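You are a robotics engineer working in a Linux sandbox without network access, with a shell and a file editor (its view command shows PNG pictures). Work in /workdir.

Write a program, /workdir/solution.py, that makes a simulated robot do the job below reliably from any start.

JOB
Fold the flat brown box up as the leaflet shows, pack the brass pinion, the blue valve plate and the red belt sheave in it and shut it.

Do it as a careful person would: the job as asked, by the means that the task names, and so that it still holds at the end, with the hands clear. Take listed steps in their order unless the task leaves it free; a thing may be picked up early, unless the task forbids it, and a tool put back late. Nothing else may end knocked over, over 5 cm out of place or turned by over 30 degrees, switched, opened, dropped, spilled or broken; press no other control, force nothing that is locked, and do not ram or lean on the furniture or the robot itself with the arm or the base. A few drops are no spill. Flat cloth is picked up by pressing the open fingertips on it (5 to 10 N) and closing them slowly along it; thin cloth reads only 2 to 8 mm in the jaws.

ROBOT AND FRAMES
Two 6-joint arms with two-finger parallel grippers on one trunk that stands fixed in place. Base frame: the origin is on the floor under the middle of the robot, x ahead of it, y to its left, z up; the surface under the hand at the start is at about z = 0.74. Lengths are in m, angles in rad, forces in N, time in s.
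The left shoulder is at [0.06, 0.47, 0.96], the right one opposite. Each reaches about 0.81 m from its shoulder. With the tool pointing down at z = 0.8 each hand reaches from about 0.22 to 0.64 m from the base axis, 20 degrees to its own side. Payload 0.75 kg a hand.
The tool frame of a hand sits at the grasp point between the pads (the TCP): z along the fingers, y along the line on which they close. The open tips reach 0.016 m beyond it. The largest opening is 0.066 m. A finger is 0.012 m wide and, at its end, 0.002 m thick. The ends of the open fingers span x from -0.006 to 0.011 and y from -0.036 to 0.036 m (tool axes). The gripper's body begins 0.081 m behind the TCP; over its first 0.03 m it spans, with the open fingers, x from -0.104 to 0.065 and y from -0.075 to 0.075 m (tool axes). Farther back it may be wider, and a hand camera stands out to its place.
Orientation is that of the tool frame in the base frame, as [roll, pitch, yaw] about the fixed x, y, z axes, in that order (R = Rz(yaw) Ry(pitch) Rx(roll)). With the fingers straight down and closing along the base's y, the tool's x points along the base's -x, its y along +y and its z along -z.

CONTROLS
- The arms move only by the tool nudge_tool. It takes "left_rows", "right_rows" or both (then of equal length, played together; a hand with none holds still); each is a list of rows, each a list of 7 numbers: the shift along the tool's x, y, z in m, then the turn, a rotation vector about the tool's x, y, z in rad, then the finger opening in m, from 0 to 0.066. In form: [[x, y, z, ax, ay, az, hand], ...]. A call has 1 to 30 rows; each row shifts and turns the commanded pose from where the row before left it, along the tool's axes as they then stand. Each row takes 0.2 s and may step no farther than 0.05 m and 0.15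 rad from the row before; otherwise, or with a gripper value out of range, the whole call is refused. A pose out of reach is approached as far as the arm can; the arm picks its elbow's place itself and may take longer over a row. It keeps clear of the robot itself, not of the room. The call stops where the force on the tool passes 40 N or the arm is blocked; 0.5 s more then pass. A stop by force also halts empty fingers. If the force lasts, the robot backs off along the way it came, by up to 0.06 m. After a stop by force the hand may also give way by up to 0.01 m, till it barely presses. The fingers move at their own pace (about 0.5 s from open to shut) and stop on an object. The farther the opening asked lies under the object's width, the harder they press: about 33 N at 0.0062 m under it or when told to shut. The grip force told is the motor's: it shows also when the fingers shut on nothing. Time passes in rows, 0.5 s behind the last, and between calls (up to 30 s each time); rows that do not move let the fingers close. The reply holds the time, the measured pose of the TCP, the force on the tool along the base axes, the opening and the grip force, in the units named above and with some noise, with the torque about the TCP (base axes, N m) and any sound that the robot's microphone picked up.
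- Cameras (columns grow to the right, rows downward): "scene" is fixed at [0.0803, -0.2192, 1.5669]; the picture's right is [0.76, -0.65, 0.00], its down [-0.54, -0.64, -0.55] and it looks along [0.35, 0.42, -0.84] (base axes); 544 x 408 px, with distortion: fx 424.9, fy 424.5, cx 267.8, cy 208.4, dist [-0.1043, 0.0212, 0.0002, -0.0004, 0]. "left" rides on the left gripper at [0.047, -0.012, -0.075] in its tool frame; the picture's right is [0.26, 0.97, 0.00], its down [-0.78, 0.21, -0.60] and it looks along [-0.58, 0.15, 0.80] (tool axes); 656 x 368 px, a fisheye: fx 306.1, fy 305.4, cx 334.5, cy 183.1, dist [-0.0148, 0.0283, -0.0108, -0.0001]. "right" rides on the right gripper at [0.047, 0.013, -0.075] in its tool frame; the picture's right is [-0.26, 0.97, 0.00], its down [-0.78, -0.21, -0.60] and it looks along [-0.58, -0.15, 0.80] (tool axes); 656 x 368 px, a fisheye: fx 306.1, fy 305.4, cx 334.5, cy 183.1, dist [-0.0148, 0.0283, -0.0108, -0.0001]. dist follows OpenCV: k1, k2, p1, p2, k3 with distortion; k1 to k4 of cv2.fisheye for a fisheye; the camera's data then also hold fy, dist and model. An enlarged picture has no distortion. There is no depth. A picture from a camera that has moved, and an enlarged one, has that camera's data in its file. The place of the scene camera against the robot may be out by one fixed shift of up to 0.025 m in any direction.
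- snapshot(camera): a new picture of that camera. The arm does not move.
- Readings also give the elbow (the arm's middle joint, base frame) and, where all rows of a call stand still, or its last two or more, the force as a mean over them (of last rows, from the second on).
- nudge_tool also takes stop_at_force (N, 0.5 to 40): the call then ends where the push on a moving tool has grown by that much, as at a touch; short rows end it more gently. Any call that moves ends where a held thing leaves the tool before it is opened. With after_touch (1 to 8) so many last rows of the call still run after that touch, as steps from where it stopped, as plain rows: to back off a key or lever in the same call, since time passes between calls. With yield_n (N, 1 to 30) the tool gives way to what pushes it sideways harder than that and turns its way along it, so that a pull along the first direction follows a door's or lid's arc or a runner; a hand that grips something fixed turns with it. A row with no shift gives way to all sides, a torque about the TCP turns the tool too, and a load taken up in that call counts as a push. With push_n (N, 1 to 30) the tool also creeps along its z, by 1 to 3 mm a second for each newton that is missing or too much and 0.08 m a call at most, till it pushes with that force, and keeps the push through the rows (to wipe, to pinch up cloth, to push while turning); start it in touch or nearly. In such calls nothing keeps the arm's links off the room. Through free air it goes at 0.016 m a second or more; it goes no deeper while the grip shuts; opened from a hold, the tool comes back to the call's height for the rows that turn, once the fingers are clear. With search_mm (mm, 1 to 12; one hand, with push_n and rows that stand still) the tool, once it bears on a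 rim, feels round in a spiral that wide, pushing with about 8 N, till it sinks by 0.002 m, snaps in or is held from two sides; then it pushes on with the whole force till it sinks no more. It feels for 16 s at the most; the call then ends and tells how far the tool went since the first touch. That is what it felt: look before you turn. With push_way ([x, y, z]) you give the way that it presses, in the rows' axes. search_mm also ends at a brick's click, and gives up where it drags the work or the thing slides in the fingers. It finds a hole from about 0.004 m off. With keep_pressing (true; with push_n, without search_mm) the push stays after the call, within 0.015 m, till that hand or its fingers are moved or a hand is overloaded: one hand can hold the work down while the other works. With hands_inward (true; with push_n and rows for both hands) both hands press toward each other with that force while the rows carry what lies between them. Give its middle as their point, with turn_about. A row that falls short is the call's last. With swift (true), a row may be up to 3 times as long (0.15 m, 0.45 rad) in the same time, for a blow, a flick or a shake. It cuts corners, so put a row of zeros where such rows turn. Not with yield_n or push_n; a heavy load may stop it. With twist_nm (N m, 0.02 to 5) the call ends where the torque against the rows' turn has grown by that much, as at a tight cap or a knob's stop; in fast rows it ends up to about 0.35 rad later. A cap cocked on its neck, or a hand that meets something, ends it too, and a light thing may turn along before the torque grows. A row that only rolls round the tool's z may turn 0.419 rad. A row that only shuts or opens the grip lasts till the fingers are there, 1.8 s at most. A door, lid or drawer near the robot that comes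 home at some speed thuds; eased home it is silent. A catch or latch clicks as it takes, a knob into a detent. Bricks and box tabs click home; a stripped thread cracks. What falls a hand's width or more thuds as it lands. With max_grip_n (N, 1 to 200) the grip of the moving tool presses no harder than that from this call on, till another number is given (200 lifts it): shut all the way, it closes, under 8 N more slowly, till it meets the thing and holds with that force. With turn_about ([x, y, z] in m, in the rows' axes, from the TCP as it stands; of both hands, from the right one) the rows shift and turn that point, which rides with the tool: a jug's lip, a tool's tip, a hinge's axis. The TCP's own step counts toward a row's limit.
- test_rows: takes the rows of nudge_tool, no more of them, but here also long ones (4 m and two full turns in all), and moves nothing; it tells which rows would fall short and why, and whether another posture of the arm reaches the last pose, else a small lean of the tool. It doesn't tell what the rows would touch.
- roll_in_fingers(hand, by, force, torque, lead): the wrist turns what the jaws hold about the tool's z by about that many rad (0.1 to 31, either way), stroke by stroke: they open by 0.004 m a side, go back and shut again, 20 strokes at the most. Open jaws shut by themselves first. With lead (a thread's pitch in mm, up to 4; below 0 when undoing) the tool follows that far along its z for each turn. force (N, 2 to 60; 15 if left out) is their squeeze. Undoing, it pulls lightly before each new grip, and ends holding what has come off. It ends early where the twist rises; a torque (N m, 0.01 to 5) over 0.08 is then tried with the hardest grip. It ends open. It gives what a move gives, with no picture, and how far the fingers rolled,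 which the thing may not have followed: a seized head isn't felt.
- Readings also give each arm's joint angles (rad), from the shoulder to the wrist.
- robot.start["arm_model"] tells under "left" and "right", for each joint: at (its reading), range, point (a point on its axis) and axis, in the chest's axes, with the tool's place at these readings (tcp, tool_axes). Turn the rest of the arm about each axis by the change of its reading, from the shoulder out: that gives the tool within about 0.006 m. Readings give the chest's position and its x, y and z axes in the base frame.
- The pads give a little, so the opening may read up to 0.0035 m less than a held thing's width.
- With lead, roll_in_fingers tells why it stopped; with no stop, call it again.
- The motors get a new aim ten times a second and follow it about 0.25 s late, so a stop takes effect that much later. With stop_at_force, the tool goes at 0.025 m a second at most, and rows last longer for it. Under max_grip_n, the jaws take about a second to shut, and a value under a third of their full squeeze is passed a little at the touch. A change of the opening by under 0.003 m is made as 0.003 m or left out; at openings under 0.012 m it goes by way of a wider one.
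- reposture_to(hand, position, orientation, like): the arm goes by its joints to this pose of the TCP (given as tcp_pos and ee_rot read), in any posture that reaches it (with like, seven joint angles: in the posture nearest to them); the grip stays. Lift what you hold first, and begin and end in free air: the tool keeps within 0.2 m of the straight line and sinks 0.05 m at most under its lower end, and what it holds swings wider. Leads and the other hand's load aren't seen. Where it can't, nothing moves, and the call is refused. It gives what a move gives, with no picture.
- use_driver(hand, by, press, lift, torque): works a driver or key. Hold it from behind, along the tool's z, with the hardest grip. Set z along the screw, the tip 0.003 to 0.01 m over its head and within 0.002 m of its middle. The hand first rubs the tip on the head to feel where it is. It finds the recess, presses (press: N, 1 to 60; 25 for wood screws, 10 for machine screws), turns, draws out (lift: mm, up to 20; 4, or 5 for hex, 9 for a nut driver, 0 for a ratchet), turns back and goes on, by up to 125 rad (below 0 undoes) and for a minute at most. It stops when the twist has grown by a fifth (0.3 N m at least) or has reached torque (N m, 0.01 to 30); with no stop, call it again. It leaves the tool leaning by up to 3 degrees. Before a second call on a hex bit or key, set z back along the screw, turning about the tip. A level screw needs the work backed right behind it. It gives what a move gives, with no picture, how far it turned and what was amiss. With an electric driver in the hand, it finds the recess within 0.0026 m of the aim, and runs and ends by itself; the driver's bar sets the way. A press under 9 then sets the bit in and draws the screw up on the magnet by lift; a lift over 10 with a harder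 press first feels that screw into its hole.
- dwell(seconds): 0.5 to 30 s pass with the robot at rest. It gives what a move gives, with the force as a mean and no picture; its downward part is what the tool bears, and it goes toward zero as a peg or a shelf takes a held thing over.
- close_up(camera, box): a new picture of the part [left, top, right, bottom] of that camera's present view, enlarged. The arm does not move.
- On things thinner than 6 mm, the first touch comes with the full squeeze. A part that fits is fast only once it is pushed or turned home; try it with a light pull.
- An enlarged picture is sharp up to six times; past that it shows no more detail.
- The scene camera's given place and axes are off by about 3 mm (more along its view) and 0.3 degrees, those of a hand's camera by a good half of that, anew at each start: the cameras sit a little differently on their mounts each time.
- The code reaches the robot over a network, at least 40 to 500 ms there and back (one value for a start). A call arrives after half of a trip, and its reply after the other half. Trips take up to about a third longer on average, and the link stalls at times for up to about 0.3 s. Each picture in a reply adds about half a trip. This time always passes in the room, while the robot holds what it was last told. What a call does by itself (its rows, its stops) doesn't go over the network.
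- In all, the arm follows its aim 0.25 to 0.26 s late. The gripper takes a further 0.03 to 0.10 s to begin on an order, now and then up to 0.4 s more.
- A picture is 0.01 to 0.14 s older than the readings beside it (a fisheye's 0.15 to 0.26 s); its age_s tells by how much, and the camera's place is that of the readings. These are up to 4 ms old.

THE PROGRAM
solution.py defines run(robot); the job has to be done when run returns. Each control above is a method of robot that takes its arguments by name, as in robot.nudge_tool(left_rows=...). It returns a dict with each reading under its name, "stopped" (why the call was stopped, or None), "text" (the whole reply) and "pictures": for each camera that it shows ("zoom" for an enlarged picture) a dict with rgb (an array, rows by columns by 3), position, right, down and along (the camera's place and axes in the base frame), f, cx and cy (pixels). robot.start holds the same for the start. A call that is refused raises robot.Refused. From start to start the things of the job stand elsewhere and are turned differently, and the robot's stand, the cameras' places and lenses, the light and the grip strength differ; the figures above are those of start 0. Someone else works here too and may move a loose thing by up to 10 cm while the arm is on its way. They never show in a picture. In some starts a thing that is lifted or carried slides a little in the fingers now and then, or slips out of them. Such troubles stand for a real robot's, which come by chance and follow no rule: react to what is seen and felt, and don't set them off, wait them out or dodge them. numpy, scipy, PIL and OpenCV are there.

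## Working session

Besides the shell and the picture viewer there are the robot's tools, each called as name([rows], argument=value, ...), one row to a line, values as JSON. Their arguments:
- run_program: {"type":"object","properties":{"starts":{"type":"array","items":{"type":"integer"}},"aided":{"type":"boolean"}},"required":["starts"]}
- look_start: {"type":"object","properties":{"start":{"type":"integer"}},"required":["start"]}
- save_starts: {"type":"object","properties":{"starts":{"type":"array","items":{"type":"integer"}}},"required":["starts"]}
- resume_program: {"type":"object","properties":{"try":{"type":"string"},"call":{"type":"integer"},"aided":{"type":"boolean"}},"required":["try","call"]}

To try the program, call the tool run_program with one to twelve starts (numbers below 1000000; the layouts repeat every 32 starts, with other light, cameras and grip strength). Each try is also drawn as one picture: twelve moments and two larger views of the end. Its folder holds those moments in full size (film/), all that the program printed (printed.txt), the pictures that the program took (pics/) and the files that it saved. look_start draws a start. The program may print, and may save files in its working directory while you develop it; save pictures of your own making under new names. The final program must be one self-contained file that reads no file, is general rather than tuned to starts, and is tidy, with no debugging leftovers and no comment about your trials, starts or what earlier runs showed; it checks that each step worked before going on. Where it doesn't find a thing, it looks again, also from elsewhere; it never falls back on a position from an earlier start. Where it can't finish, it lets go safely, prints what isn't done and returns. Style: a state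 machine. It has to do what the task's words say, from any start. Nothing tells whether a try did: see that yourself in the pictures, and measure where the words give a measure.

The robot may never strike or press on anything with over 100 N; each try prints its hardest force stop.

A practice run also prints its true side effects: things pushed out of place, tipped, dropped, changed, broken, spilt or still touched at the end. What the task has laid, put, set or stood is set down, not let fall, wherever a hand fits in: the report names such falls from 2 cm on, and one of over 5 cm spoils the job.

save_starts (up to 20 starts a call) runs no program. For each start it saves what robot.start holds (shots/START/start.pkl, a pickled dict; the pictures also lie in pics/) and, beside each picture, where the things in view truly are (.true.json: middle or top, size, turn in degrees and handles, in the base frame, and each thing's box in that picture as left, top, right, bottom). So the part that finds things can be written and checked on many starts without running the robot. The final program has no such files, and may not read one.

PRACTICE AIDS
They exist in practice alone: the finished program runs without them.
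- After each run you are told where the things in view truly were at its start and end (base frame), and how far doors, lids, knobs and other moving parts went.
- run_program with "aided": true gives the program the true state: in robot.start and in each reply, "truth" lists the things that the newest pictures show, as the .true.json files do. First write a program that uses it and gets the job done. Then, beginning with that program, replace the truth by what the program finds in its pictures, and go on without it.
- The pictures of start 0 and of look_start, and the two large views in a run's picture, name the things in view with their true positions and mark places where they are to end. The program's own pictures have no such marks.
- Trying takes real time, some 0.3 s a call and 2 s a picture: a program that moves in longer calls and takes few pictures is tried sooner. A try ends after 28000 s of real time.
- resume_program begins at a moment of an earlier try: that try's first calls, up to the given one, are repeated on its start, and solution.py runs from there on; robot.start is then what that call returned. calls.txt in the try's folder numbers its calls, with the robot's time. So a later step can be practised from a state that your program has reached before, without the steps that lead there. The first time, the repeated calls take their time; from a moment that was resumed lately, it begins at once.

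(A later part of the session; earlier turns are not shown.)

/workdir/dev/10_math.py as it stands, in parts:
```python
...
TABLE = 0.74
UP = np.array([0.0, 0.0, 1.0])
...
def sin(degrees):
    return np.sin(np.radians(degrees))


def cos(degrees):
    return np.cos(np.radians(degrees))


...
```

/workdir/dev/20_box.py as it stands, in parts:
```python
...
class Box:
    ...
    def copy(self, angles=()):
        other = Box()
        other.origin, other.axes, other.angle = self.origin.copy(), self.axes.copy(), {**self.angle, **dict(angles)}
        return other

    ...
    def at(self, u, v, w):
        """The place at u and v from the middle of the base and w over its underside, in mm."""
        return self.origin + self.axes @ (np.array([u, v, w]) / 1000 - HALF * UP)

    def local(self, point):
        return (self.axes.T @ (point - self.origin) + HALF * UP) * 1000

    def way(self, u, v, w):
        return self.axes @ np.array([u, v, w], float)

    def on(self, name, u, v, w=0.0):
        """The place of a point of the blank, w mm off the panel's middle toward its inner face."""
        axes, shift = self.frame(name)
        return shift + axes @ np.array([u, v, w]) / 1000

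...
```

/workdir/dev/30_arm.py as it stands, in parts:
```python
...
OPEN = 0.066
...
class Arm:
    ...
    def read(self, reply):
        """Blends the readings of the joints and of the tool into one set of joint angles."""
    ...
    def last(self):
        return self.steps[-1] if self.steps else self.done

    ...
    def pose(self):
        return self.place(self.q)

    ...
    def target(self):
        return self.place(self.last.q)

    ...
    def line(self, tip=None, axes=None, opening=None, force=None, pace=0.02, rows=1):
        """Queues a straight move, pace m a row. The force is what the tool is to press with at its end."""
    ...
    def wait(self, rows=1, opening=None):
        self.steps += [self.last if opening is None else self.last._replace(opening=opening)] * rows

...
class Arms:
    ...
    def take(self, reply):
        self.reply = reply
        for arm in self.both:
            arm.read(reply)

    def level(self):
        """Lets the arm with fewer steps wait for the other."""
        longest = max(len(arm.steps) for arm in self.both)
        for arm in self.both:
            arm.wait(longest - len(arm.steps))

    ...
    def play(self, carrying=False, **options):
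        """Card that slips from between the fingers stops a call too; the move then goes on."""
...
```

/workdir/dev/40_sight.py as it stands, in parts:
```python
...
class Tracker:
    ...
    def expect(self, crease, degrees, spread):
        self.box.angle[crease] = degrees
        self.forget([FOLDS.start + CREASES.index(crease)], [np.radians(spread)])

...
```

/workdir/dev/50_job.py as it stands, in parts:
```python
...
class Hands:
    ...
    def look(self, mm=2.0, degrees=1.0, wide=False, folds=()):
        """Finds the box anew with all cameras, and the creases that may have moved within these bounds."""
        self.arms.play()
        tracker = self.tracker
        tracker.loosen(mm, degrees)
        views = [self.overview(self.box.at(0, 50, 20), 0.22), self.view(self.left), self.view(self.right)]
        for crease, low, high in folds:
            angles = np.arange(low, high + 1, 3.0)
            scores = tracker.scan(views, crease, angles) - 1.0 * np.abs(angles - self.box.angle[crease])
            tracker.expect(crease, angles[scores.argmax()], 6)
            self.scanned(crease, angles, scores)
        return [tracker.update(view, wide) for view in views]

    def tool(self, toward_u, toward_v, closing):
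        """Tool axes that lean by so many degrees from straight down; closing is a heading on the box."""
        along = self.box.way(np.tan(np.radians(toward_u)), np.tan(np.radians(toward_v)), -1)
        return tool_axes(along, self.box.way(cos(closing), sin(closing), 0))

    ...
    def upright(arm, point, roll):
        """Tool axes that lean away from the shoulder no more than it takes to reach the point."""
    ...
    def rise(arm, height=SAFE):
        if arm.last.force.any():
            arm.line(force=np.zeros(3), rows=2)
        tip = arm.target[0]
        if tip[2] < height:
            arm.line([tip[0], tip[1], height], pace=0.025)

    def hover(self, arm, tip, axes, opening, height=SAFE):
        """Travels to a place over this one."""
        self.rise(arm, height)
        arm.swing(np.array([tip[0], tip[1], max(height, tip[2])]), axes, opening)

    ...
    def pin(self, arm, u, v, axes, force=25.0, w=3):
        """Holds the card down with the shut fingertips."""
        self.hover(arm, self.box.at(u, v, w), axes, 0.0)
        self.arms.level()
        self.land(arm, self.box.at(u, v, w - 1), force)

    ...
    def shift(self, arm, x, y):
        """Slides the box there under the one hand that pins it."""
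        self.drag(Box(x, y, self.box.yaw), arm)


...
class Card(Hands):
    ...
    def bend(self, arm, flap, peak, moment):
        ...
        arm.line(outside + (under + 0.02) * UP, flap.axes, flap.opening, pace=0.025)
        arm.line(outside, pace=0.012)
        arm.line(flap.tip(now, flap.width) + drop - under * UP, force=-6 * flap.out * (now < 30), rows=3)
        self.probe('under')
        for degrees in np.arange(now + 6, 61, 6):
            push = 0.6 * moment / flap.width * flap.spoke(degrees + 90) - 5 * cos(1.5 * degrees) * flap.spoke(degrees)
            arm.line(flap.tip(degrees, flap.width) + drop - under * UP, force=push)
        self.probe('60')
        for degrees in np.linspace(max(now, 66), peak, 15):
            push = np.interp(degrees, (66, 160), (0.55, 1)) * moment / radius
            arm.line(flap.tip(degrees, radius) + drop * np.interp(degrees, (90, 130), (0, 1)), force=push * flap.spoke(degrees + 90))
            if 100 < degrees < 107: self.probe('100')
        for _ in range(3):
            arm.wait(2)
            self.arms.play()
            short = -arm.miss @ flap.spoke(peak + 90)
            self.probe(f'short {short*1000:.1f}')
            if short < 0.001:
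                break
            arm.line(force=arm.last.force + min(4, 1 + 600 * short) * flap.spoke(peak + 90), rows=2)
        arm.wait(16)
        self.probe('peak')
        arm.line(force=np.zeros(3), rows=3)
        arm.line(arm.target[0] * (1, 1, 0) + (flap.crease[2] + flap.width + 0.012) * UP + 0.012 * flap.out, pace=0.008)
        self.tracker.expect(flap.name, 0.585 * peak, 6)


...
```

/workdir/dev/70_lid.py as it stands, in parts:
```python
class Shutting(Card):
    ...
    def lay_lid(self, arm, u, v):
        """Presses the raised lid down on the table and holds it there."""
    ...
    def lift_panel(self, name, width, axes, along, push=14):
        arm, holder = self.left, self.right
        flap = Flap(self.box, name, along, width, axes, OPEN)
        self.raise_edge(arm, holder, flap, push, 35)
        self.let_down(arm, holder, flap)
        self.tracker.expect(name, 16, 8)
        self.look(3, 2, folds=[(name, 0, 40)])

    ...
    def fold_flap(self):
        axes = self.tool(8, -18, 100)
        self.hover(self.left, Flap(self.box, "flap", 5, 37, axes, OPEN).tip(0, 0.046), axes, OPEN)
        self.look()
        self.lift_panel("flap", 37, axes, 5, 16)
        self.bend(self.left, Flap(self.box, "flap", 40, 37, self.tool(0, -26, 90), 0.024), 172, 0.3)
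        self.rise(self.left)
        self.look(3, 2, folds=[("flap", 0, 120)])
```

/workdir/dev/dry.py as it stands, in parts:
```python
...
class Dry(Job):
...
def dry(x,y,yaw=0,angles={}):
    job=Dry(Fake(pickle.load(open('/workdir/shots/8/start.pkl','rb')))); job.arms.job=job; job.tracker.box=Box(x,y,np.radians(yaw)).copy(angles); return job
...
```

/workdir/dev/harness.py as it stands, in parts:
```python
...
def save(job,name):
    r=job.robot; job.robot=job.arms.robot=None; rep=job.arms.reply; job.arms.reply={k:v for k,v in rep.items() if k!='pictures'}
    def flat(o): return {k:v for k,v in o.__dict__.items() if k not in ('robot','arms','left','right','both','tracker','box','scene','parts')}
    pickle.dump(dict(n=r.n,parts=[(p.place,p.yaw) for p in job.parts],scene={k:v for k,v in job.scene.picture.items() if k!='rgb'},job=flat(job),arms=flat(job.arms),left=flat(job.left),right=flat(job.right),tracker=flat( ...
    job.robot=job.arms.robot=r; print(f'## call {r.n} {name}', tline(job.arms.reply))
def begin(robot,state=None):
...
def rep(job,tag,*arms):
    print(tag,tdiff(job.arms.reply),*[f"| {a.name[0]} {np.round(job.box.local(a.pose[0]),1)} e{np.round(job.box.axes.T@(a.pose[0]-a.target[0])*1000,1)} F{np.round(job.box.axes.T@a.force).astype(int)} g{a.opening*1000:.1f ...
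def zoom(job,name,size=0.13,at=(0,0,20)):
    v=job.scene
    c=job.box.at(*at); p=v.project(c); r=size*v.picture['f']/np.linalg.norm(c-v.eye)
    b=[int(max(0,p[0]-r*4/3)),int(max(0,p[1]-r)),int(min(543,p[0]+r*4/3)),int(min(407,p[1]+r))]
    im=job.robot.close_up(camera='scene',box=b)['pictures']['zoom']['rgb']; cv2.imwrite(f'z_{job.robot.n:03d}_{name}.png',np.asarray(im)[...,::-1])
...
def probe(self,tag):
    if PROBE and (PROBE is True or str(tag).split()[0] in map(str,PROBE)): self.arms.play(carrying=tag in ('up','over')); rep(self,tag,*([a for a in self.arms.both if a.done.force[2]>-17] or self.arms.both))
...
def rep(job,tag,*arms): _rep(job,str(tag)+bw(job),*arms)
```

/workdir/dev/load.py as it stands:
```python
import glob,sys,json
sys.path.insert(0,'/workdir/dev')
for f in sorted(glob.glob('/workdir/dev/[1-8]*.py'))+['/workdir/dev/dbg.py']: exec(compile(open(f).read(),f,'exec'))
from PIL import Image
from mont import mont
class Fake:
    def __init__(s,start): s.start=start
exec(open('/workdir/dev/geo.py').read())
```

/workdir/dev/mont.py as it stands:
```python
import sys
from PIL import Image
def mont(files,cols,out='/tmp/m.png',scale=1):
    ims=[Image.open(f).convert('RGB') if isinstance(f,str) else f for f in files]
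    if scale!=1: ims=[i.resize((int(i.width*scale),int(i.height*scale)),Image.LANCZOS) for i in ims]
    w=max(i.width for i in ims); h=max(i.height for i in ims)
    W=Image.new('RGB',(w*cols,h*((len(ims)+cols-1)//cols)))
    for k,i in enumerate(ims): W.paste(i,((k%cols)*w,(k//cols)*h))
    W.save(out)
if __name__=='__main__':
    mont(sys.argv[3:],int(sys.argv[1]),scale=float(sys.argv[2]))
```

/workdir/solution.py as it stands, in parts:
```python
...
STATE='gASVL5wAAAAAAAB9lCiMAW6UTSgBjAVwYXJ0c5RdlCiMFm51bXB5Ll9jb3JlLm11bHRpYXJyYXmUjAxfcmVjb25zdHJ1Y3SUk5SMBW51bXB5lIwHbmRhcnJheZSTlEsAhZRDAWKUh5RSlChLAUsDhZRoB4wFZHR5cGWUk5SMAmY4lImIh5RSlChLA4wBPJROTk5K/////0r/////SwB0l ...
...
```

resume_program(try="065_start8", call=296, aided=true)

```text
start 8: the program ran to its end; ended at 611 s after 20 calls; force stops 0; side effects: none; picture: runs/066_start8/film.png
truly, at the start (base frame, m): flat brown box middle [0.468, 0.15, 0.741], turned 29.0 degrees; brass pinion middle [0.416, -0.27, 0.749], turned 176.0 degrees; flat brown box inside top [0.467, 0.151, 0.743], turned 29.0 degrees; blue valve plate middle [0.653, -0.144, 0.749], turned 161.0 degrees; red belt sheave middle [0.4, -0.167, 0.749], turned -12.0 degrees; flat brown box left front ear middle [0.418, 0.005, 0.741], turned to -0.0 degrees (shut 90.0, open 0.0); flat brown box left side middle [0.368, 0.094, 0.741], turned to 0.0 degrees (shut 90.0, open 0.0); flat brown box left back ear middle [0.32, 0.18, 0.741], turned to 0.0 degrees (shut 90.0, open 0.0); flat brown box back wall middle [0.419, 0.236, 0.741], turned to -0.0 degrees (shut 90.0, open 0.0); flat brown box inner wall middle [0.542, 0.018, 0.741], turned to 0.0 degrees (shut 90.0, open 0.0); flat brown box left lid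 wing middle [0.281, 0.27, 0.741], turned to 0.0 degrees (shut 90.0, open 0.0); flat brown box wall top middle [0.529, 0.041, 0.741], turned to -0.0 degrees (shut 90.0, open 0.0); flat brown box front wall middle [0.517, 0.063, 0.741], turned to -0.0 degrees (shut 90.0, open 0.0); flat brown box lid middle [0.373, 0.318, 0.741], turned to 0.0 degrees (shut 90.0, open 0.0); flat brown box right side middle [0.567, 0.206, 0.741], turned to 0.0 degrees (shut 90.0, open 0.0); flat brown box right back ear middle [0.519, 0.292, 0.741], turned to 0.0 degrees (shut 90.0, open 0.0)
truly, at the end (base frame, m): flat brown box middle [0.391, -0.014, 0.741], turned -4.0 degrees; brass pinion middle [0.356, -0.04, 0.752], turned -130.0 degrees; flat brown box inside top [0.391, -0.012, 0.743], turned -4.0 degrees; blue valve plate middle [0.426, -0.025, 0.752], turned -94.0 degrees; red belt sheave middle [0.366, 0.016, 0.752], turned 33.0 degrees; flat brown box lid flap middle [0.395, 0.045, 0.909], turned to 100.9 degrees (shut 90.0, open 0.0); flat brown box wall top middle [0.386, -0.087, 0.787], turned to 79.0 degrees (shut 90.0, open 0.0); flat brown box front wall middle [0.386, -0.09, 0.764], turned to 89.5 degrees (shut 90.0, open 0.0); flat brown box inner wall middle [0.387, -0.083, 0.766], turned to 100.0 degrees (shut 90.0, open 0.0); flat brown box right front ear middle [0.449, -0.091, 0.764], turned to 89.6 degrees (shut 90.0, open 0.0); flat brown box left front ear middle [0.323, -0.083, 0.764], turned to 89.6 degrees (shut 90.0, open 0.0); flat brown box lid middle [0.397, 0.077, 0.846], turned to 52.3 degrees (shut 90.0, open 0.0); flat brown box right lid wing middle [0.481, 0.054, 0.845], turned to 96.3 degrees (shut 90.0, open 0.0); flat brown box left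 lid wing middle [0.308, 0.065, 0.845], turned to 88.3 degrees (shut 90.0, open 0.0); flat brown box right side middle [0.482, -0.019, 0.764], turned to 90.2 degrees (shut 90.0, open 0.0); flat brown box left side middle [0.299, -0.008, 0.764], turned to 89.5 degrees (shut 90.0, open 0.0)
truly, parts that move: flat brown box left front ear turns from 90 (shut) to 0 (open) degrees: -0 at the start, -52.1 to 158.5 on the way, 89.6 at the end; flat brown box left side turns from 90 (shut) to 0 (open) degrees: 0 at the start, 0 to 152.7 on the way, 89.5 at the end; flat brown box left back ear turns from 90 (shut) to 0 (open) degrees: 0 at the start, -52 to 154.5 on the way, 86.5 at the end; flat brown box back wall turns from 90 (shut) to 0 (open) degrees: -0 at the start, -0.1 to 90.6 on the way, 90.6 at the end; flat brown box inner wall turns from 90 (shut) to 0 (open) degrees: 0 at the start, 0 to 109.6 on the way, 100 at the end; flat brown box left lid wing turns from 90 (shut) to 0 (open) degrees: 0 at the start, 0 to 150.9 on the way, 88.3 at the end; flat brown box wall top turns from 90 (shut) to 0 (open) degrees: -0 at the start, -0.1 to 80.1 on the way, 79 at the end; flat brown box front wall turns from 90 (shut) to 0 (open) degrees: -0 at the start, -0 to 90.6 on the way, 89.5 at the end
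under BW~5 t=584 fS=90 nS=89 fFE=90 nFE=90 FW=90 WT=79 IW=100 L=5 fW=96 nW=88 FL=101 @=[0.391, -0.014]-4 | l [ -0.3 218.   29.1] e[-0.3 -3.7  0.3] F[-5  2  4] g66.0/0 
39 BW~26 t=586 L=14 | l [ -0.6 189.9 122.5] e[-0.6  1.3  2.1] F[ 0  1 -6] g66.0/0 
69 BW~47 t=588 L=23 | l [  0.4 129.  171.3] e[0.4 0.2 0.8] F[-6  5  0] g66.0/0 
99 BW~69 t=590 L=29 | l [ -1.3  56.3 183.7] e[-1.3  1.2 -1.8] F[-7  5 -1] g66.0/0 
119 BW~87 t=592  | l [ -1.    7.2 169.7] e[-1.   2.8 -3.2] F[-7  7  0] g66.0/0 
129 t=595 BW=91 L=35 | l [ -0.3 -14.5 157.6] e[-0.3  3.  -3.1] F[-7  9  1] g66.0/0 | r [   1.  -199.4   90.7] e[1.  0.6 0.7] F[ 6  4 -3] g0.0/16 
139 BW~91 t=597 L=48 | l [  0.7 -34.5 140.7] e[ 0.7  2.8 -4.6] F[-8  9  1] g66.0/0 | r [   1.  -199.4   90.7] e[1.  0.6 0.7] F[ 5  4 -3] g0.0/16 
149 BW~91 t=598 L=59 | l [  1.5 -49.7 121.4] e[ 1.5  4.2 -5.6] F[-8 10  0] g66.0/0 | r [   1.  -199.4   90.7] e[1.  0.6 0.7] F[ 6  4 -2] g0.0/15 
154 BW~91 t=599 L=64 | l [  1.7 -55.7 111.9] e[ 1.7  3.9 -5.2] F[-8 11  2] g66.0/0 | r [   1.  -199.4   90.7] e[1.  0.6 0.7] F[ 5  4 -2] g0.0/16 
159 BW~91 t=600 L=70 | l [  1.9 -60.9 101.5] e[ 1.9  3.7 -5.2] F[-8 10  1] g66.0/0 | r [   1.  -199.4   90.7] e[1.  0.6 0.7] F[ 5  5 -3] g0.0/15 
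164 BW~91 t=602 L=76 | l [  2.7 -65.4  88.5] e[ 2.7  3.3 -7.4] F[-10  12   1] g66.0/0 | r [   1.  -199.4   90.7] e[1.  0.6 0.7] F[ 6  4 -4] g0.0/16 
169 BW~91 t=603 L=82 | l [  2.7 -68.1  76.6] e[ 2.7  3.8 -8.4] F[-9 12  2] g66.0/0 | r [   1.  -199.4   90.7] e[1.  0.6 0.7] F[ 6  5 -3] g0.0/16 
174 BW~91 t=604 L=87 | l [  3.  -69.5  66.8] e[ 3.   4.3 -7.6] F[-7 10  3] g66.0/0 | r [   1.  -199.4   90.7] e[1.  0.6 0.7] F[ 6  4 -3] g0.0/15 
179 BW~91 t=605 L=92 | l [  3.2 -70.6  57.3] e[ 3.2  4.2 -6.5] F[ 2 -2  4] g65.8/0 | r [   1.  -199.4   90.7] e[1.  0.6 0.7] F[ 6  5 -4] g0.0/15 
pressed BW~90 t=607 nS=90 L=93 | l [  2.9 -69.3  55.4] e[ 2.9  5.5 -8.3] F[-3  2 13] g64.5/0 | r [   1.  -199.4   90.7] e[1.  0.6 0.7] F[ 6  4 -2] g0.0/16 
## call 314 pressed t=607 [0.391, -0.014, 0.741] y-4.0 t0 fS=90 nS=90 fFE=90 nFE=90 FW=90 WT=79 IW=100 L=93 fW=96 nW=88 FL=101
off BW~50 t=610 L=52 | l [  5.1 -71.4 188.2] e[ 5.1  3.4 -1.8] F[-11  12  -3] g66.0/0 | r [   1.  -199.4   90.7] e[1.  0.6 0.7] F[ 6  4 -3] g0.0/15
```

```bash
cd /workdir; python3 dev/mont.py 2 1.0 runs/066_start8/z_*.png
```

```text
(no output)
```

View /tmp/m.png

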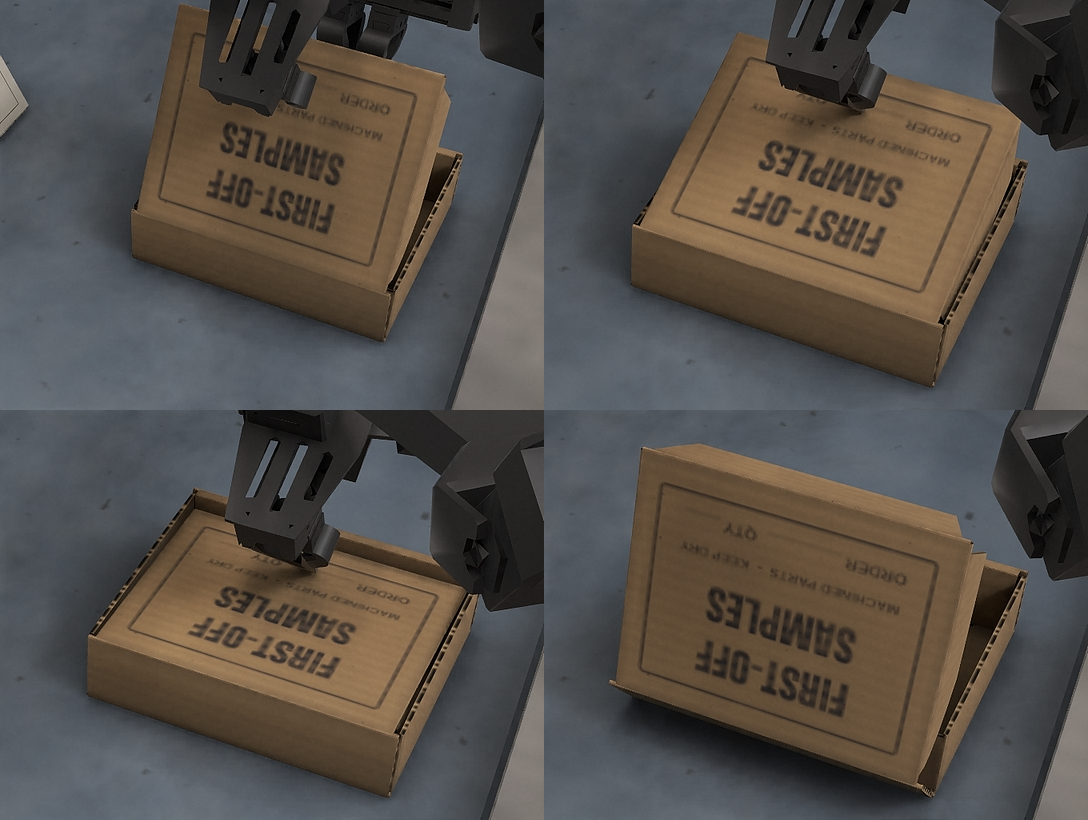

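```bash
cd /workdir; python3 - <<'E'
p='dev/50_job.py'; s=open(p).read()
s=s.replace("self.tracker.expect(flap.name, 0.585 * peak, 6)","self.tracker.expect(flap.name, 0.645 * peak - 10, 6)")
s=s.replace("for degrees in np.linspace(max(now, 66), peak, 15):","for degrees in np.linspace(max(now, 66), peak, int(peak / 6) - 9):")
open(p,'w').write(s)
p='dev/70_lid.py'; s=open(p).read()
s=s.replace("0.024), 172, 0.3)","0.024), 92, 0.22)").replace('self.lift_panel("flap", 37, axes, 5, 16)','self.lift_panel("flap", 37, axes, 5)')
s+='''
    def on_lid(self, lid, flap, radius):
        """The place on the flap's outer face, so many mm from its crease, with the back wall upright."""
        return self.box.copy({"back wall": 90, "lid": lid, "flap": flap}).on("flap", 0, 265 + radius, -1.5)

    def swing_lid(self, arm, holder, last):
        """Gets one finger under the lid and swings it over the tray, the back wall first."""
        box, axes = self.box, self.tool(0, -45, 90)
        finger = axes[:, 1] * np.sign(axes[:, 1] @ box.way(0, 1, 0)) * OPEN / 2
        back, first = box.angle["back wall"], box.angle["back wall"] + box.angle["lid"]
        outside = box.at(0, 276, 5.5) - finger
        self.hover(arm, outside, axes, OPEN, TABLE + 0.12)
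        arm.line(outside + 0.015 * UP, pace=0.025)
        arm.line(outside, pace=0.008)
        arm.line(box.at(0, 245, 5.5) - finger, pace=0.01)
        for total in np.linspace(first, last, int((last - first) / 5)):
            wall = np.interp(total, (first, 120), (back, 90))
            spot = box.copy({"back wall": wall, "lid": total - wall}).on("lid", 0, 243, -1.5)
            arm.line(spot - finger, force=box.way(0, -sin(total), cos(total)), pace=0.03)
            if total > 115 and holder.last.force.any():
                self.arms.level()
                holder.line(force=np.zeros(3), rows=2)
                holder.line(box.at(0, -90, 70))
                holder.line(box.at(0, -150, 90), self.tool(0, 38, 0), pace=0.04)
                self.arms.level()
        arm.line(spot, opening=0.0, rows=4)

    def tuck_flap(self, arm, other):
        box, axes = self.box, self.tool(0, 38, 0)
        corner = 0.0055 * axes[:, 0] * np.sign(axes[2, 0])
        lid, rest = 62, box.angle["flap"]
        self.probe('swung')
        self.arms.level()
        arm.line(self.on_lid(lid, rest, 22) - corner + box.way(0, -0.02, 0.02), axes)
        arm.line(self.on_lid(lid + 3, rest + 10, 22) - corner, force=box.way(0, 0.5, -1.5), pace=0.007)
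        self.arms.level()
        self.probe('taken')
        other.line(other.target[0] + box.way(0, 0.02, 0.02), force=np.zeros(3), rows=2)
        other.line(box.at(0, 100, 75), pace=0.035)
        other.line(box.at(0, 95, 32), pace=0.02)
        self.probe('behind')
        other.line(box.at(0, 79, 32), force=box.way(0, -2, 0), pace=0.005)
        self.arms.level()
        self.probe('stop')
        for flap in np.linspace(rest + 10, 108, 8)[1:]:
            push = np.interp(flap, (rest, 108), (0, 8))
            arm.line(self.on_lid(66, flap, 22) - corner, force=box.way(0, push, -2))
            other.line(force=box.way(0, -max(2, push - 1), 0))
        arm.wait(2)
        self.probe('bent')
        for lid in np.linspace(66, 78, 7)[1:]:
            arm.line(self.on_lid(lid, 108, 22) - corner)
        arm.wait(2)
        self.probe('in')

    def press_lid(self, arm, other):
        box = self.box
        other.line(force=box.way(0, -2, 0), rows=3)
        arm.line(force=np.zeros(3), rows=3)
        arm.line(box.at(0, -85, 60), pace=0.008)
        self.probe('free')
        arm.line(box.at(0, -85, 90))
        arm.line(box.at(0, -50, 90))
        arm.line(box.at(0, -50, 51), force=-4 * UP, pace=0.006)
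        arm.wait(3)
        self.probe('down')
'''
open(p,'w').write(s)
E
cat > /tmp/exp.py <<'E'
PROBE='lifted peak swung taken behind stop bent in free down off'.split(); SCAN=False
def run(robot):
    j=begin(robot,STATE)
    j.hover(j.left,j.box.at(0,330,0),j.tool(8,-18,100),OPEN); j.rise(j.right); j.look(3,2,folds=[('back wall',0,40),('lid',-10,30)])
    j.lay_lid(j.right,-25,178)
    j.fold_flap()
    j.hover(j.left,j.box.at(0,330,0),j.tool(8,-18,100),OPEN,TABLE+0.12); j.rise(j.right,TABLE+0.1); j.pin(j.right,0,-73,j.tool(0,20,0),20,48); j.shift(j.right,0.39,-0.01)
    j.look(8,3,folds=[('back wall',0,40),('lid',-10,30)]); save(j,'free')
    j.swing_lid(j.left,j.right,150); j.arms.play(); save(j,'swung')
    j.tuck_flap(j.right,j.left); zoom(j,'in',0.12,(0,0,40)); save(j,'in')
    j.press_lid(j.right,j.left)
    j.left.line(j.box.at(0,110,40),force=np.zeros(3)); j.rise(j.right,TABLE+0.19); j.rise(j.left,TABLE+0.19); j.probe('off'); zoom(j,'off',0.12,(0,0,40))
    j.arms.take(j.robot.dwell(seconds=20)); rep(j,'later')
E
python3 - <<'E'
exec(open('/workdir/dev/dry.py').read())
j=dry(0.391,-0.014,-4,{'far side':90,'near side':90,'far front ear':90,'near front ear':90,'far back ear':86,'near back ear':86,'front wall':90,'wall top':80,'inner wall':100,'back wall':4,'lid':5,'far wing':92,'near wing':92,'flap':52})
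j.hover(j.left,j.box.at(0,330,0),j.tool(8,-18,100),OPEN); j.pin(j.right,0,-73,j.tool(0,20,0),20,48); j.arms.play()
Dry.probe=lambda s,t:(print(t,end=' '),s.arms.play())
j.swing_lid(j.left,j.right,150);j.tuck_flap(j.right,j.left);j.press_lid(j.right,j.left)
E
dev/mk runs/065_start8/state_272_wings.pkl < /tmp/exp.py
```

```text
                             n= 23 gap=159@0 l: body 115 FL@10 q3 1.26 q5 0.64 dq 0.12 x 0.37..0.44 q456 [-0.5  0.6  0. ] | r: body 96 WT@18 q3 1.53 q5 0.66 dq 0.10 x 0.31..0.46 q456 [0.4 0.7 2.1]
swung <lambda>/tuck_flap           n= 56 gap=32@39 l: body 25 FL@17 q3 1.30 q5 0.69 dq 0.13 x 0.35..0.53 q456 [-1.   0.7 -0.1] | r: body 96 WT@0 q3 1.69 q5 0.60 dq 0.45 x 0.31..0.46 q456 [1.1 0.6 1.3]
taken <lambda>/tuck_flap           n= 10 gap=45@9 l: body 86 fBE@0 q3 1.41 q5 0.69 dq 0.00 x 0.37..0.43 q456 [-1.   0.7 -0.1] | r: body 99 table@9 q3 1.89 q5 0.58 dq 0.08 x 0.35..0.41 q456 [1.  0.6 1.5]
behind <lambda>/tuck_flap           n=  9 gap=58@0 l: body 27 L@8 q3 1.44 q5 0.69 dq 0.13 x 0.34..0.52 q456 [-1.3  0.7  0.5] | r: body 99 table@0 q3 1.89 q5 0.58 dq 0.00 x 0.35..0.41 q456 [1.  0.6 1.5]
stop <lambda>/tuck_flap           n=  4 gap=162@3 l: body 28 L@0 q3 1.74 q5 0.67 dq 0.01 x 0.34..0.52 q456 [-1.3  0.7  0.5] | r: body 99 table@0 q3 1.89 q5 0.58 dq 0.00 x 0.35..0.41 q456 [1.  0.6 1.5]
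bent <lambda>/tuck_flap           n=  9 gap=145@6 l: body 30 L@0 q3 1.74 q5 0.67 dq 0.00 x 0.34..0.52 q456 [-1.3  0.7  0.5] | r: body 87 table@6 q3 1.85 q5 0.55 dq 0.01 x 0.35..0.42 q456 [1.  0.6 1.5]
in <lambda>/tuck_flap           n=  8 gap=143@5 l: body 30 L@0 q3 1.74 q5 0.67 dq 0.00 x 0.34..0.52 q456 [-1.3  0.7  0.5] | r: body 58 table@5 q3 1.85 q5 0.52 dq 0.02 x 0.30..0.46 q456 [1.1 0.5 1.4]
free <lambda>/press_lid           n=  6 gap=143@0 l: body 30 L@0 q3 1.74 q5 0.67 dq 0.00 x 0.34..0.52 q456 [-1.3  0.7  0.5] | r: body 58 table@0 q3 1.87 q5 0.52 dq 0.02 x 0.30..0.46 q456 [1.1 0.5 1.3]
down <lambda>/press_lid           n= 14 gap=125@10 l: body 30 L@0 q3 1.74 q5 0.67 dq 0.00 x 0.34..0.52 q456 [-1.3  0.7  0.5] | r: body 58 table@10 q3 1.81 q5 0.51 dq 0.07 x 0.30..0.46 q456 [1.1 0.5 1.4]
```

resume_program(try="065_start8", call=272, aided=true)

```text
start 8: the program ran to its end; ended at 635 s after 37 calls; force stops 0; side effects: none; picture: runs/067_start8/film.png
truly, at the start (base frame, m): flat brown box middle [0.468, 0.15, 0.741], turned 29.0 degrees; brass pinion middle [0.416, -0.27, 0.749], turned 176.0 degrees; flat brown box inside top [0.467, 0.151, 0.743], turned 29.0 degrees; blue valve plate middle [0.653, -0.144, 0.749], turned 161.0 degrees; red belt sheave middle [0.4, -0.167, 0.749], turned -12.0 degrees; flat brown box left front ear middle [0.418, 0.005, 0.741], turned to -0.0 degrees (shut 90.0, open 0.0); flat brown box left side middle [0.368, 0.094, 0.741], turned to 0.0 degrees (shut 90.0, open 0.0); flat brown box left back ear middle [0.32, 0.18, 0.741], turned to 0.0 degrees (shut 90.0, open 0.0); flat brown box back wall middle [0.419, 0.236, 0.741], turned to -0.0 degrees (shut 90.0, open 0.0); flat brown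 box inner wall middle [0.542, 0.018, 0.741], turned to 0.0 degrees (shut 90.0, open 0.0); flat brown box left lid wing middle [0.281, 0.27, 0.741], turned to 0.0 degrees (shut 90.0, open 0.0); flat brown box wall top middle [0.529, 0.041, 0.741], turned to -0.0 degrees (shut 90.0, open 0.0); flat brown box front wall middle [0.517, 0.063, 0.741], turned to -0.0 degrees (shut 90.0, open 0.0); flat brown box lid middle [0.373, 0.318, 0.741], turned to 0.0 degrees (shut 90.0, open 0.0); flat brown box right side middle [0.567, 0.206, 0.741], turned to 0.0 degrees (shut 90.0, open 0.0); flat brown box right back ear middle [0.519, 0.292, 0.741], turned to 0.0 degrees (shut 90.0, open 0.0)
truly, at the end (base frame, m): flat brown box middle [0.392, -0.014, 0.741], turned -4.0 degrees; brass pinion middle [0.357, -0.04, 0.752], turned -130.0 degrees; flat brown box inside top [0.392, -0.012, 0.743], turned -4.0 degrees; blue valve plate middle [0.427, -0.025, 0.752], turned -94.0 degrees; red belt sheave middle [0.367, 0.016, 0.752], turned 33.0 degrees; flat brown box wall top middle [0.387, -0.087, 0.787], turned to 79.0 degrees (shut 90.0, open 0.0); flat brown box inner wall middle [0.388, -0.083, 0.766], turned to 100.0 degrees (shut 90.0, open 0.0); flat brown box front wall middle [0.387, -0.09, 0.764], turned to 89.5 degrees (shut 90.0, open 0.0); flat brown box right front ear middle [0.45, -0.091, 0.764], turned to 89.6 degrees (shut 90.0, open 0.0); flat brown box left front ear middle [0.324, -0.083, 0.764], turned to 89.6 degrees (shut 90.0, open 0.0); flat brown box right back ear middle [0.463, 0.057, 0.764], turned to 84.3 degrees (shut 90.0, open 0.0); flat brown box left back ear middle [0.331, 0.065, 0.764], turned to 86.5 degrees (shut 90.0, open 0.0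); flat brown box back wall middle [0.399, 0.085, 0.743], turned to 3.5 degrees (shut 90.0, open 0.0); flat brown box lid middle [0.405, 0.178, 0.754], turned to 4.5 degrees (shut 90.0, open 0.0); flat brown box right lid wing middle [0.49, 0.173, 0.771], turned to 96.3 degrees (shut 90.0, open 0.0); flat brown box left lid wing middle [0.318, 0.185, 0.772], turned to 88.4 degrees (shut 90.0, open 0.0)
truly, parts that move: flat brown box left front ear turns from 90 (shut) to 0 (open) degrees: -0 at the start, -52.1 to 158.5 on the way, 89.6 at the end; flat brown box left side turns from 90 (shut) to 0 (open) degrees: 0 at the start, 0 to 152.7 on the way, 89.1 at the end; flat brown box left back ear turns from 90 (shut) to 0 (open) degrees: 0 at the start, -52 to 154.5 on the way, 86.5 at the end; flat brown box back wall turns from 90 (shut) to 0 (open) degrees: -0 at the start, -0.1 to 30.5 on the way, 3.5 at the end; flat brown box inner wall turns from 90 (shut) to 0 (open) degrees: 0 at the start, 0 to 109.6 on the way, 100 at the end; flat brown box left lid wing turns from 90 (shut) to 0 (open) degrees: 0 at the start, 0 to 150.9 on the way, 88.4 at the end; flat brown box wall top turns from 90 (shut) to 0 (open) degrees: -0 at the start, -0.1 to 80.1 on the way, 79 at the end; flat brown box front wall turns from 90 (shut) to 0 (open) degrees: -0 at the start, -0 to 90.7 on the way, 89.5 at the end
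look 276 [226, 150, 55] t=534 d[2 0] dy-0.4 @[0.399, -0.128]-3 fFE=0/85 nFE=0/81 FW=0/90 BW=4/2 L=5/7
look 280 [282, 139, 67] t=542 d[1 1] dy-0.4 @[0.399, -0.128]-3
lifted t=550 fS=90 nS=89 fBE=84 nBE=86 WT=79 IW=100 fW=96 nW=88 FL=69 @=[0.398, -0.128]-4 | l [  2.9 245.4  38.4] e[ -6.7 -19.9   5.7] F[ 3  4 -4] g66.0/1 
look 285 [321, 128, 63] t=552 d[2 1] dy0.5 @[0.398, -0.128]-4 FL=33/33
peak t=564 FL=99 @=[0.398, -0.129]-4 | l [ 38.2 250.6  31.9] e[-1.8 -4.2 -0.9] F[-4  8  1] g25.0/2 
look 291 [283, 163, 63] t=566 d[2 2] dy0.6 @[0.398, -0.129]-4 WT=79/73 IW=100/101 FL=54/55
look 296 [471, 202, 59] t=578 d[2 2] dy0.4 @[0.392, -0.014]-4 fFE=90/85 nFE=90/81 FW=90/90 WT=79/72 BW=-0/5 L=5/5
## call 296 free t=578 [0.392, -0.014, 0.741] y-4.0 t0 fS=90 nS=89 fFE=90 nFE=90 FW=90 WT=79 IW=100 L=5 fW=96 nW=88 FL=54
## call 298 swung t=593 [0.392, -0.014, 0.741] y-4.0 t0 fS=90 nS=89 fFE=90 nFE=90 fBE=84 nBE=86 FW=90 WT=79 IW=100 BW=4 L=4
swung t=593 fFE=90 nFE=90 FW=90 BW=4 L=4 @=[0.392, -0.014]-4 | l [ -1.7 -27.  103.2] e[-1.7  1.  -5.3] F[ 7 -7 -2] g0.0/17 | r [  -0.7 -147.7   91.9] e[-0.7  2.3  1.9] F[ 6  4 -3] g0.0/16 
taken t=596  | l [ -1.9 -26.8 103. ] e[-1.9  1.1 -5.5] F[ 7 -7 -4] g0.0/17 | r [ -1.1 -78.4  89.6] e[-1.1 -2.7 -1.2] F[-4 -5  2] g0.0/15 
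behind t=598  | l [ 0.1 94.6 30.9] e[ 0.1 -0.4 -1.1] F[-5  4  4] g0.0/17 | r [ -1.  -78.3  89.7] e[-1.  -2.6 -1.1] F[-4 -4  3] g0.0/15 
stop t=600  | l [-3.9 73.5 32.7] e[-3.9 -5.5  0.7] F[-5  5  3] g0.0/17 | r [ -1.  -78.3  89.7] e[-1.  -2.6 -1.1] F[-4 -4  3] g0.0/15 
bent t=602  | l [-11.9  63.1  35.6] e[-11.9 -15.9   3.6] F[ 0  0 -3] g0.0/17 | r [ -9.8 -50.3  82. ] e[-9.8 12.4  2.2] F[-5 -6  1] g0.0/16 
in t=605  | l [-12.1  63.1  35.7] e[-12.1 -15.9   3.7] F[ 0  1 -3] g0.0/16 | r [-12.  -55.5  54. ] e[-12.   11.9   3.1] F[0 1 3] g0.0/15 
## call 304 in t=605 [0.392, -0.014, 0.741] y-4.0 t0 fS=90 nS=89 fFE=90 nFE=90 fBE=84 nBE=86 FW=90 WT=79 IW=100 BW=4 L=4
free t=607  | l [-5.8 73.1 32. ] e[-5.8 -5.9  0. ] F[ 2 -1  1] g0.0/17 | r [ -0.5 -84.7  60.9] e[-0.5  0.3  0.9] F[ 5  5 -5] g0.0/15 
down t=611  | l [-5.6 73.4 32. ] e[-5.6 -5.6  0. ] F[ 1 -1  1] g0.0/16 | r [ -3.3 -53.6  44.1] e[-3.3 -3.6 -6.9] F[1 1 3] g0.0/16 
off t=614  | l [  0.3 109.4 187.9] e[ 0.3 -0.6 -2.1] F[ 1 -1 -5] g0.0/17 | r [  1.  -50.3 191. ] e[ 0.9 -0.3  1. ] F[ 0  0 -4] g0.0/16 
later t=635
```

```bash
cd /workdir; ls runs/067_start8/film | head -20; python3 dev/mont.py 3 0.7 $(ls runs/067_start8/film/*.png | sed -n 6,8p)
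```

```text
00_0s.png
01_35s.png
02_67s.png
03_91s.png
04_123s.png
05_162s.png
06_204s.png
07_257s.png
08_324s.png
09_411s.png
10_510s.png
11_635s.png
```

View /tmp/m.png

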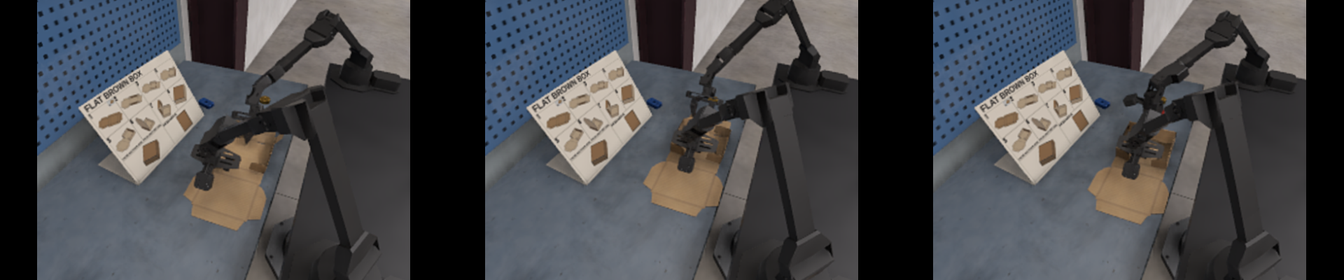

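```bash
cd /workdir; sed -i 's/outside = box.at(0, 276, 5.5) - finger/outside = box.at(0, 304, 5.5) - finger/' dev/70_lid.py
cat > /tmp/exp.py <<'E'
PROBE='lifted peak swung taken behind stop bent in free down off'.split(); SCAN=False
def run(robot):
    j=begin(robot,STATE)
    j.swing_lid(j.left,j.right,150); j.arms.play(); save(j,'swung')
    j.tuck_flap(j.right,j.left); zoom(j,'in',0.12,(0,0,40)); save(j,'in')
    j.press_lid(j.right,j.left)
    j.left.line(j.box.at(0,110,40),force=np.zeros(3)); j.rise(j.right,TABLE+0.19); j.rise(j.left,TABLE+0.19); j.probe('off'); zoom(j,'off',0.12,(0,0,40))
    j.arms.take(j.robot.dwell(seconds=20)); j.left.wait(); j.arms.play(); rep(j,'later')
E
dev/mk runs/067_start8/state_296_free.pkl < /tmp/exp.py
```

```text
(no output)
```

resume_program(try="067_start8", call=296, aided=true)

```text
start 8: the program ran to its end; ended at 636 s after 14 calls; force stops 0; side effects: none; picture: runs/068_start8/film.png
truly, at the start (base frame, m): flat brown box middle [0.468, 0.15, 0.741], turned 29.0 degrees; brass pinion middle [0.416, -0.27, 0.749], turned 176.0 degrees; flat brown box inside top [0.467, 0.151, 0.743], turned 29.0 degrees; blue valve plate middle [0.653, -0.144, 0.749], turned 161.0 degrees; red belt sheave middle [0.4, -0.167, 0.749], turned -12.0 degrees; flat brown box left front ear middle [0.418, 0.005, 0.741], turned to -0.0 degrees (shut 90.0, open 0.0); flat brown box left side middle [0.368, 0.094, 0.741], turned to 0.0 degrees (shut 90.0, open 0.0); flat brown box left back ear middle [0.32, 0.18, 0.741], turned to 0.0 degrees (shut 90.0, open 0.0); flat brown box back wall middle [0.419, 0.236, 0.741], turned to -0.0 degrees (shut 90.0, open 0.0); flat brown box inner wall middle [0.542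, 0.018, 0.741], turned to 0.0 degrees (shut 90.0, open 0.0); flat brown box left lid wing middle [0.281, 0.27, 0.741], turned to 0.0 degrees (shut 90.0, open 0.0); flat brown box wall top middle [0.529, 0.041, 0.741], turned to -0.0 degrees (shut 90.0, open 0.0); flat brown box front wall middle [0.517, 0.063, 0.741], turned to -0.0 degrees (shut 90.0, open 0.0); flat brown box lid middle [0.373, 0.318, 0.741], turned to 0.0 degrees (shut 90.0, open 0.0); flat brown box right side middle [0.567, 0.206, 0.741], turned to 0.0 degrees (shut 90.0, open 0.0); flat brown box right back ear middle [0.519, 0.292, 0.741], turned to 0.0 degrees (shut 90.0, open 0.0)
truly, at the end (base frame, m): flat brown box middle [0.385, -0.043, 0.741], turned -2.0 degrees; flat brown box inside top [0.385, -0.041, 0.743], turned -2.0 degrees; blue valve plate middle [0.42, -0.053, 0.752], turned -93.0 degrees; red belt sheave middle [0.359, -0.013, 0.752], turned 35.0 degrees; flat brown box lid flap middle [0.39, 0.069, 0.929], turned to 54.8 degrees (shut 90.0, open 0.0); flat brown box lid middle [0.39, 0.073, 0.846], turned to 34.4 degrees (shut 90.0, open 0.0); flat brown box right lid wing middle [0.474, 0.053, 0.851], turned to 96.3 degrees (shut 90.0, open 0.0); flat brown box left lid wing middle [0.302, 0.06, 0.851], turned to 88.3 degrees (shut 90.0, open 0.0); flat brown box wall top middle [0.382, -0.116, 0.787], turned to 78.9 degrees (shut 90.0, open 0.0); flat brown box inner wall middle [0.382, -0.112, 0.766], turned to 100.0 degrees (shut 90.0, open 0.0); flat brown box front wall middle [0.382, -0.12, 0.764], turned to 89.5 degrees (shut 90.0, open 0.0); flat brown box back wall middle [0.389, 0.049, 0.758], turned to 48.3 degrees (shut 90.0, open 0.0); flat brown box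 left front ear middle [0.319, -0.113, 0.764], turned to 89.6 degrees (shut 90.0, open 0.0); flat brown box right back ear middle [0.454, 0.029, 0.764], turned to 86.7 degrees (shut 90.0, open 0.0); flat brown box right side middle [0.476, -0.047, 0.764], turned to 90.1 degrees (shut 90.0, open 0.0); flat brown box left side middle [0.293, -0.039, 0.764], turned to 89.1 degrees (shut 90.0, open 0.0)
truly, parts that move: flat brown box left front ear turns from 90 (shut) to 0 (open) degrees: -0 at the start, -0 to 89.6 on the way, 89.6 at the end; flat brown box left side turns from 90 (shut) to 0 (open) degrees: 0 at the start, 0 to 89.1 on the way, 89.1 at the end; flat brown box left back ear turns from 90 (shut) to 0 (open) degrees: 0 at the start, 0 to 89.5 on the way, 86.6 at the end; flat brown box back wall turns from 90 (shut) to 0 (open) degrees: -0 at the start, -0.1 to 90.5 on the way, 48.3 at the end; flat brown box inner wall turns from 90 (shut) to 0 (open) degrees: 0 at the start, 0 to 100 on the way, 100 at the end; flat brown box left lid wing turns from 90 (shut) to 0 (open) degrees: 0 at the start, 0 to 88.4 on the way, 88.3 at the end; flat brown box wall top turns from 90 (shut) to 0 (open) degrees: -0 at the start, -0 to 78.9 on the way, 78.9 at the end; flat brown box front wall turns from 90 (shut) to 0 (open) degrees: -0 at the start, -0 to 90.5 on the way, 89.5 at the end
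## call 298 swung t=593 [0.392, -0.014, 0.741] y-4.0 t0 fS=90 nS=89 fBE=90 FW=90 WT=79 IW=100 BW=90 L=61 fW=96 nW=88 FL=54
swung t=593 fS=90 nS=89 fBE=90 FW=90 WT=79 IW=100 BW=90 L=61 fW=96 nW=88 FL=54 @=[0.392, -0.014]-4 | l [ -2.1 -27.9 105.2] e[-2.1  0.  -3.4] F[ 8 -7 -3] g0.0/17 | r [  -1.4 -147.9   93.6] e[-1.4  2.1  3.6] F[ 4  3 -3] g0.0/16 
taken t=596 BW=89 L=63 FL=70 | l [ -2.2 -27.5 104.6] e[-2.2  0.4 -3.9] F[ 7 -7 -4] g0.0/17 | r [ -0.1 -78.4  89.6] e[-0.1 -2.7 -1.2] F[-5 -6  3] g0.0/15 
behind t=598 nBE=90 | l [ 0.  95.5 30.5] e[ 0.   0.5 -1.5] F[-5  4  3] g0.0/17 | r [ -0.2 -78.3  89.6] e[-0.2 -2.6 -1.2] F[-5 -5  4] g0.0/16 
stop t=600 BW=90 L=62 FL=71 | l [-0.6 78.4 31.9] e[-0.6 -0.6 -0.1] F[-7  7  4] g0.0/17 | r [ -0.2 -78.3  89.6] e[-0.2 -2.6 -1.2] F[-4 -5  3] g0.0/16 
bent t=602 fBE=88 nBE=88 BW=65 L=35 @=[0.385, -0.043]-2 | l [-10.6  65.1  34.9] e[-10.6 -13.9   2.9] F[ 0  3 -6] g0.0/17 | r [-10.  -50.3  81.3] e[-10.   12.4   1.5] F[-5 -6  1] g0.0/15 
in t=605  | l [-10.6  65.1  34.9] e[-10.6 -13.9   2.9] F[ 0  2 -4] g0.0/17 | r [-11.9 -55.7  52.5] e[-11.9  11.7   1.6] F[0 1 2] g0.0/15 
## call 304 in t=605 [0.385, -0.043, 0.741] y-2.0 t0 fS=90 nS=89 fBE=88 nBE=88 FW=90 WT=79 IW=100 BW=65 L=35 fW=96 nW=88
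free t=608 fBE=87 nBE=87 BW=52 L=34 | l [-6.  74.1 31.4] e[-6.  -4.9 -0.6] F[1 0 2] g0.0/17 | r [ -1.  -84.8  60.2] e[-1.   0.2  0.2] F[ 6  5 -4] g0.0/15 
down t=611  | l [-5.8 74.4 31.4] e[-5.8 -4.6 -0.6] F[ 1 -1  2] g0.0/16 | r [ -3.1 -53.8  42.3] e[-3.1 -3.8 -8.7] F[0 0 3] g0.0/15 
off t=614 BW=48 FL=55 | l [  0.2 109.3 188.2] e[ 0.1 -0.8 -1.8] F[-1  0 -4] g0.0/17 | r [  0.6 -50.1 190.4] e[ 0.6 -0.1  0.4] F[-1  0 -4] g0.0/16 
later t=636 nFE=90
```

```bash
cd /workdir; python3 - <<'E'
p='dev/70_lid.py'; s=open(p).read()
s=s.replace('''        lid, rest = 62, box.angle["flap"]
        self.probe('swung')
        self.arms.level()
        arm.line(self.on_lid(lid, rest, 22) - corner + box.way(0, -0.02, 0.02), axes)
        arm.line(self.on_lid(lid + 3, rest + 10, 22) - corner, force=box.way(0, 0.5, -1.5), pace=0.007)
''','''        self.arms.play()
        _, v, w = box.local(other.pose[0])
        lid, rest = np.degrees(np.arctan2(76.5 - v, w - 48)), box.angle["flap"]
        self.probe(f'swung {lid:.1f}')
        arm.line(self.on_lid(lid, rest, 19) - corner + box.way(0, -0.01, 0.02), axes)
        arm.line(self.on_lid(lid, rest, 19) - corner, pace=0.007)
        arm.line(self.on_lid(lid + 1, rest + 14, 19) - corner, force=box.way(0, 1.2, -1.2), rows=4)
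''').replace("flap, 22) - corner","flap, 19) - corner").replace("108, 22) - corner","108, 19) - corner").replace("-max(2, push - 1), 0))","-max(2, push - 2), 0))\n            self.probe(f'b {flap:.0f}')")
open(p,'w').write(s)
E
cat > /tmp/exp.py <<'E'
PROBE='lifted peak swung taken stop b bent in free down off'.split(); SCAN=False
def run(robot):
    j=begin(robot,STATE)
    j.tuck_flap(j.right,j.left); zoom(j,'in',0.12,(0,0,40)); save(j,'in')
    j.press_lid(j.right,j.left)
    j.left.line(j.box.at(0,110,40),force=np.zeros(3)); j.rise(j.right,TABLE+0.19); j.rise(j.left,TABLE+0.19); j.probe('off'); zoom(j,'off',0.12,(0,0,40))
    j.arms.take(j.robot.dwell(seconds=20)); j.left.wait(); j.arms.play(); rep(j,'later')
E
dev/mk runs/068_start8/state_298_swung.pkl < /tmp/exp.py
```

```text
(no output)
```

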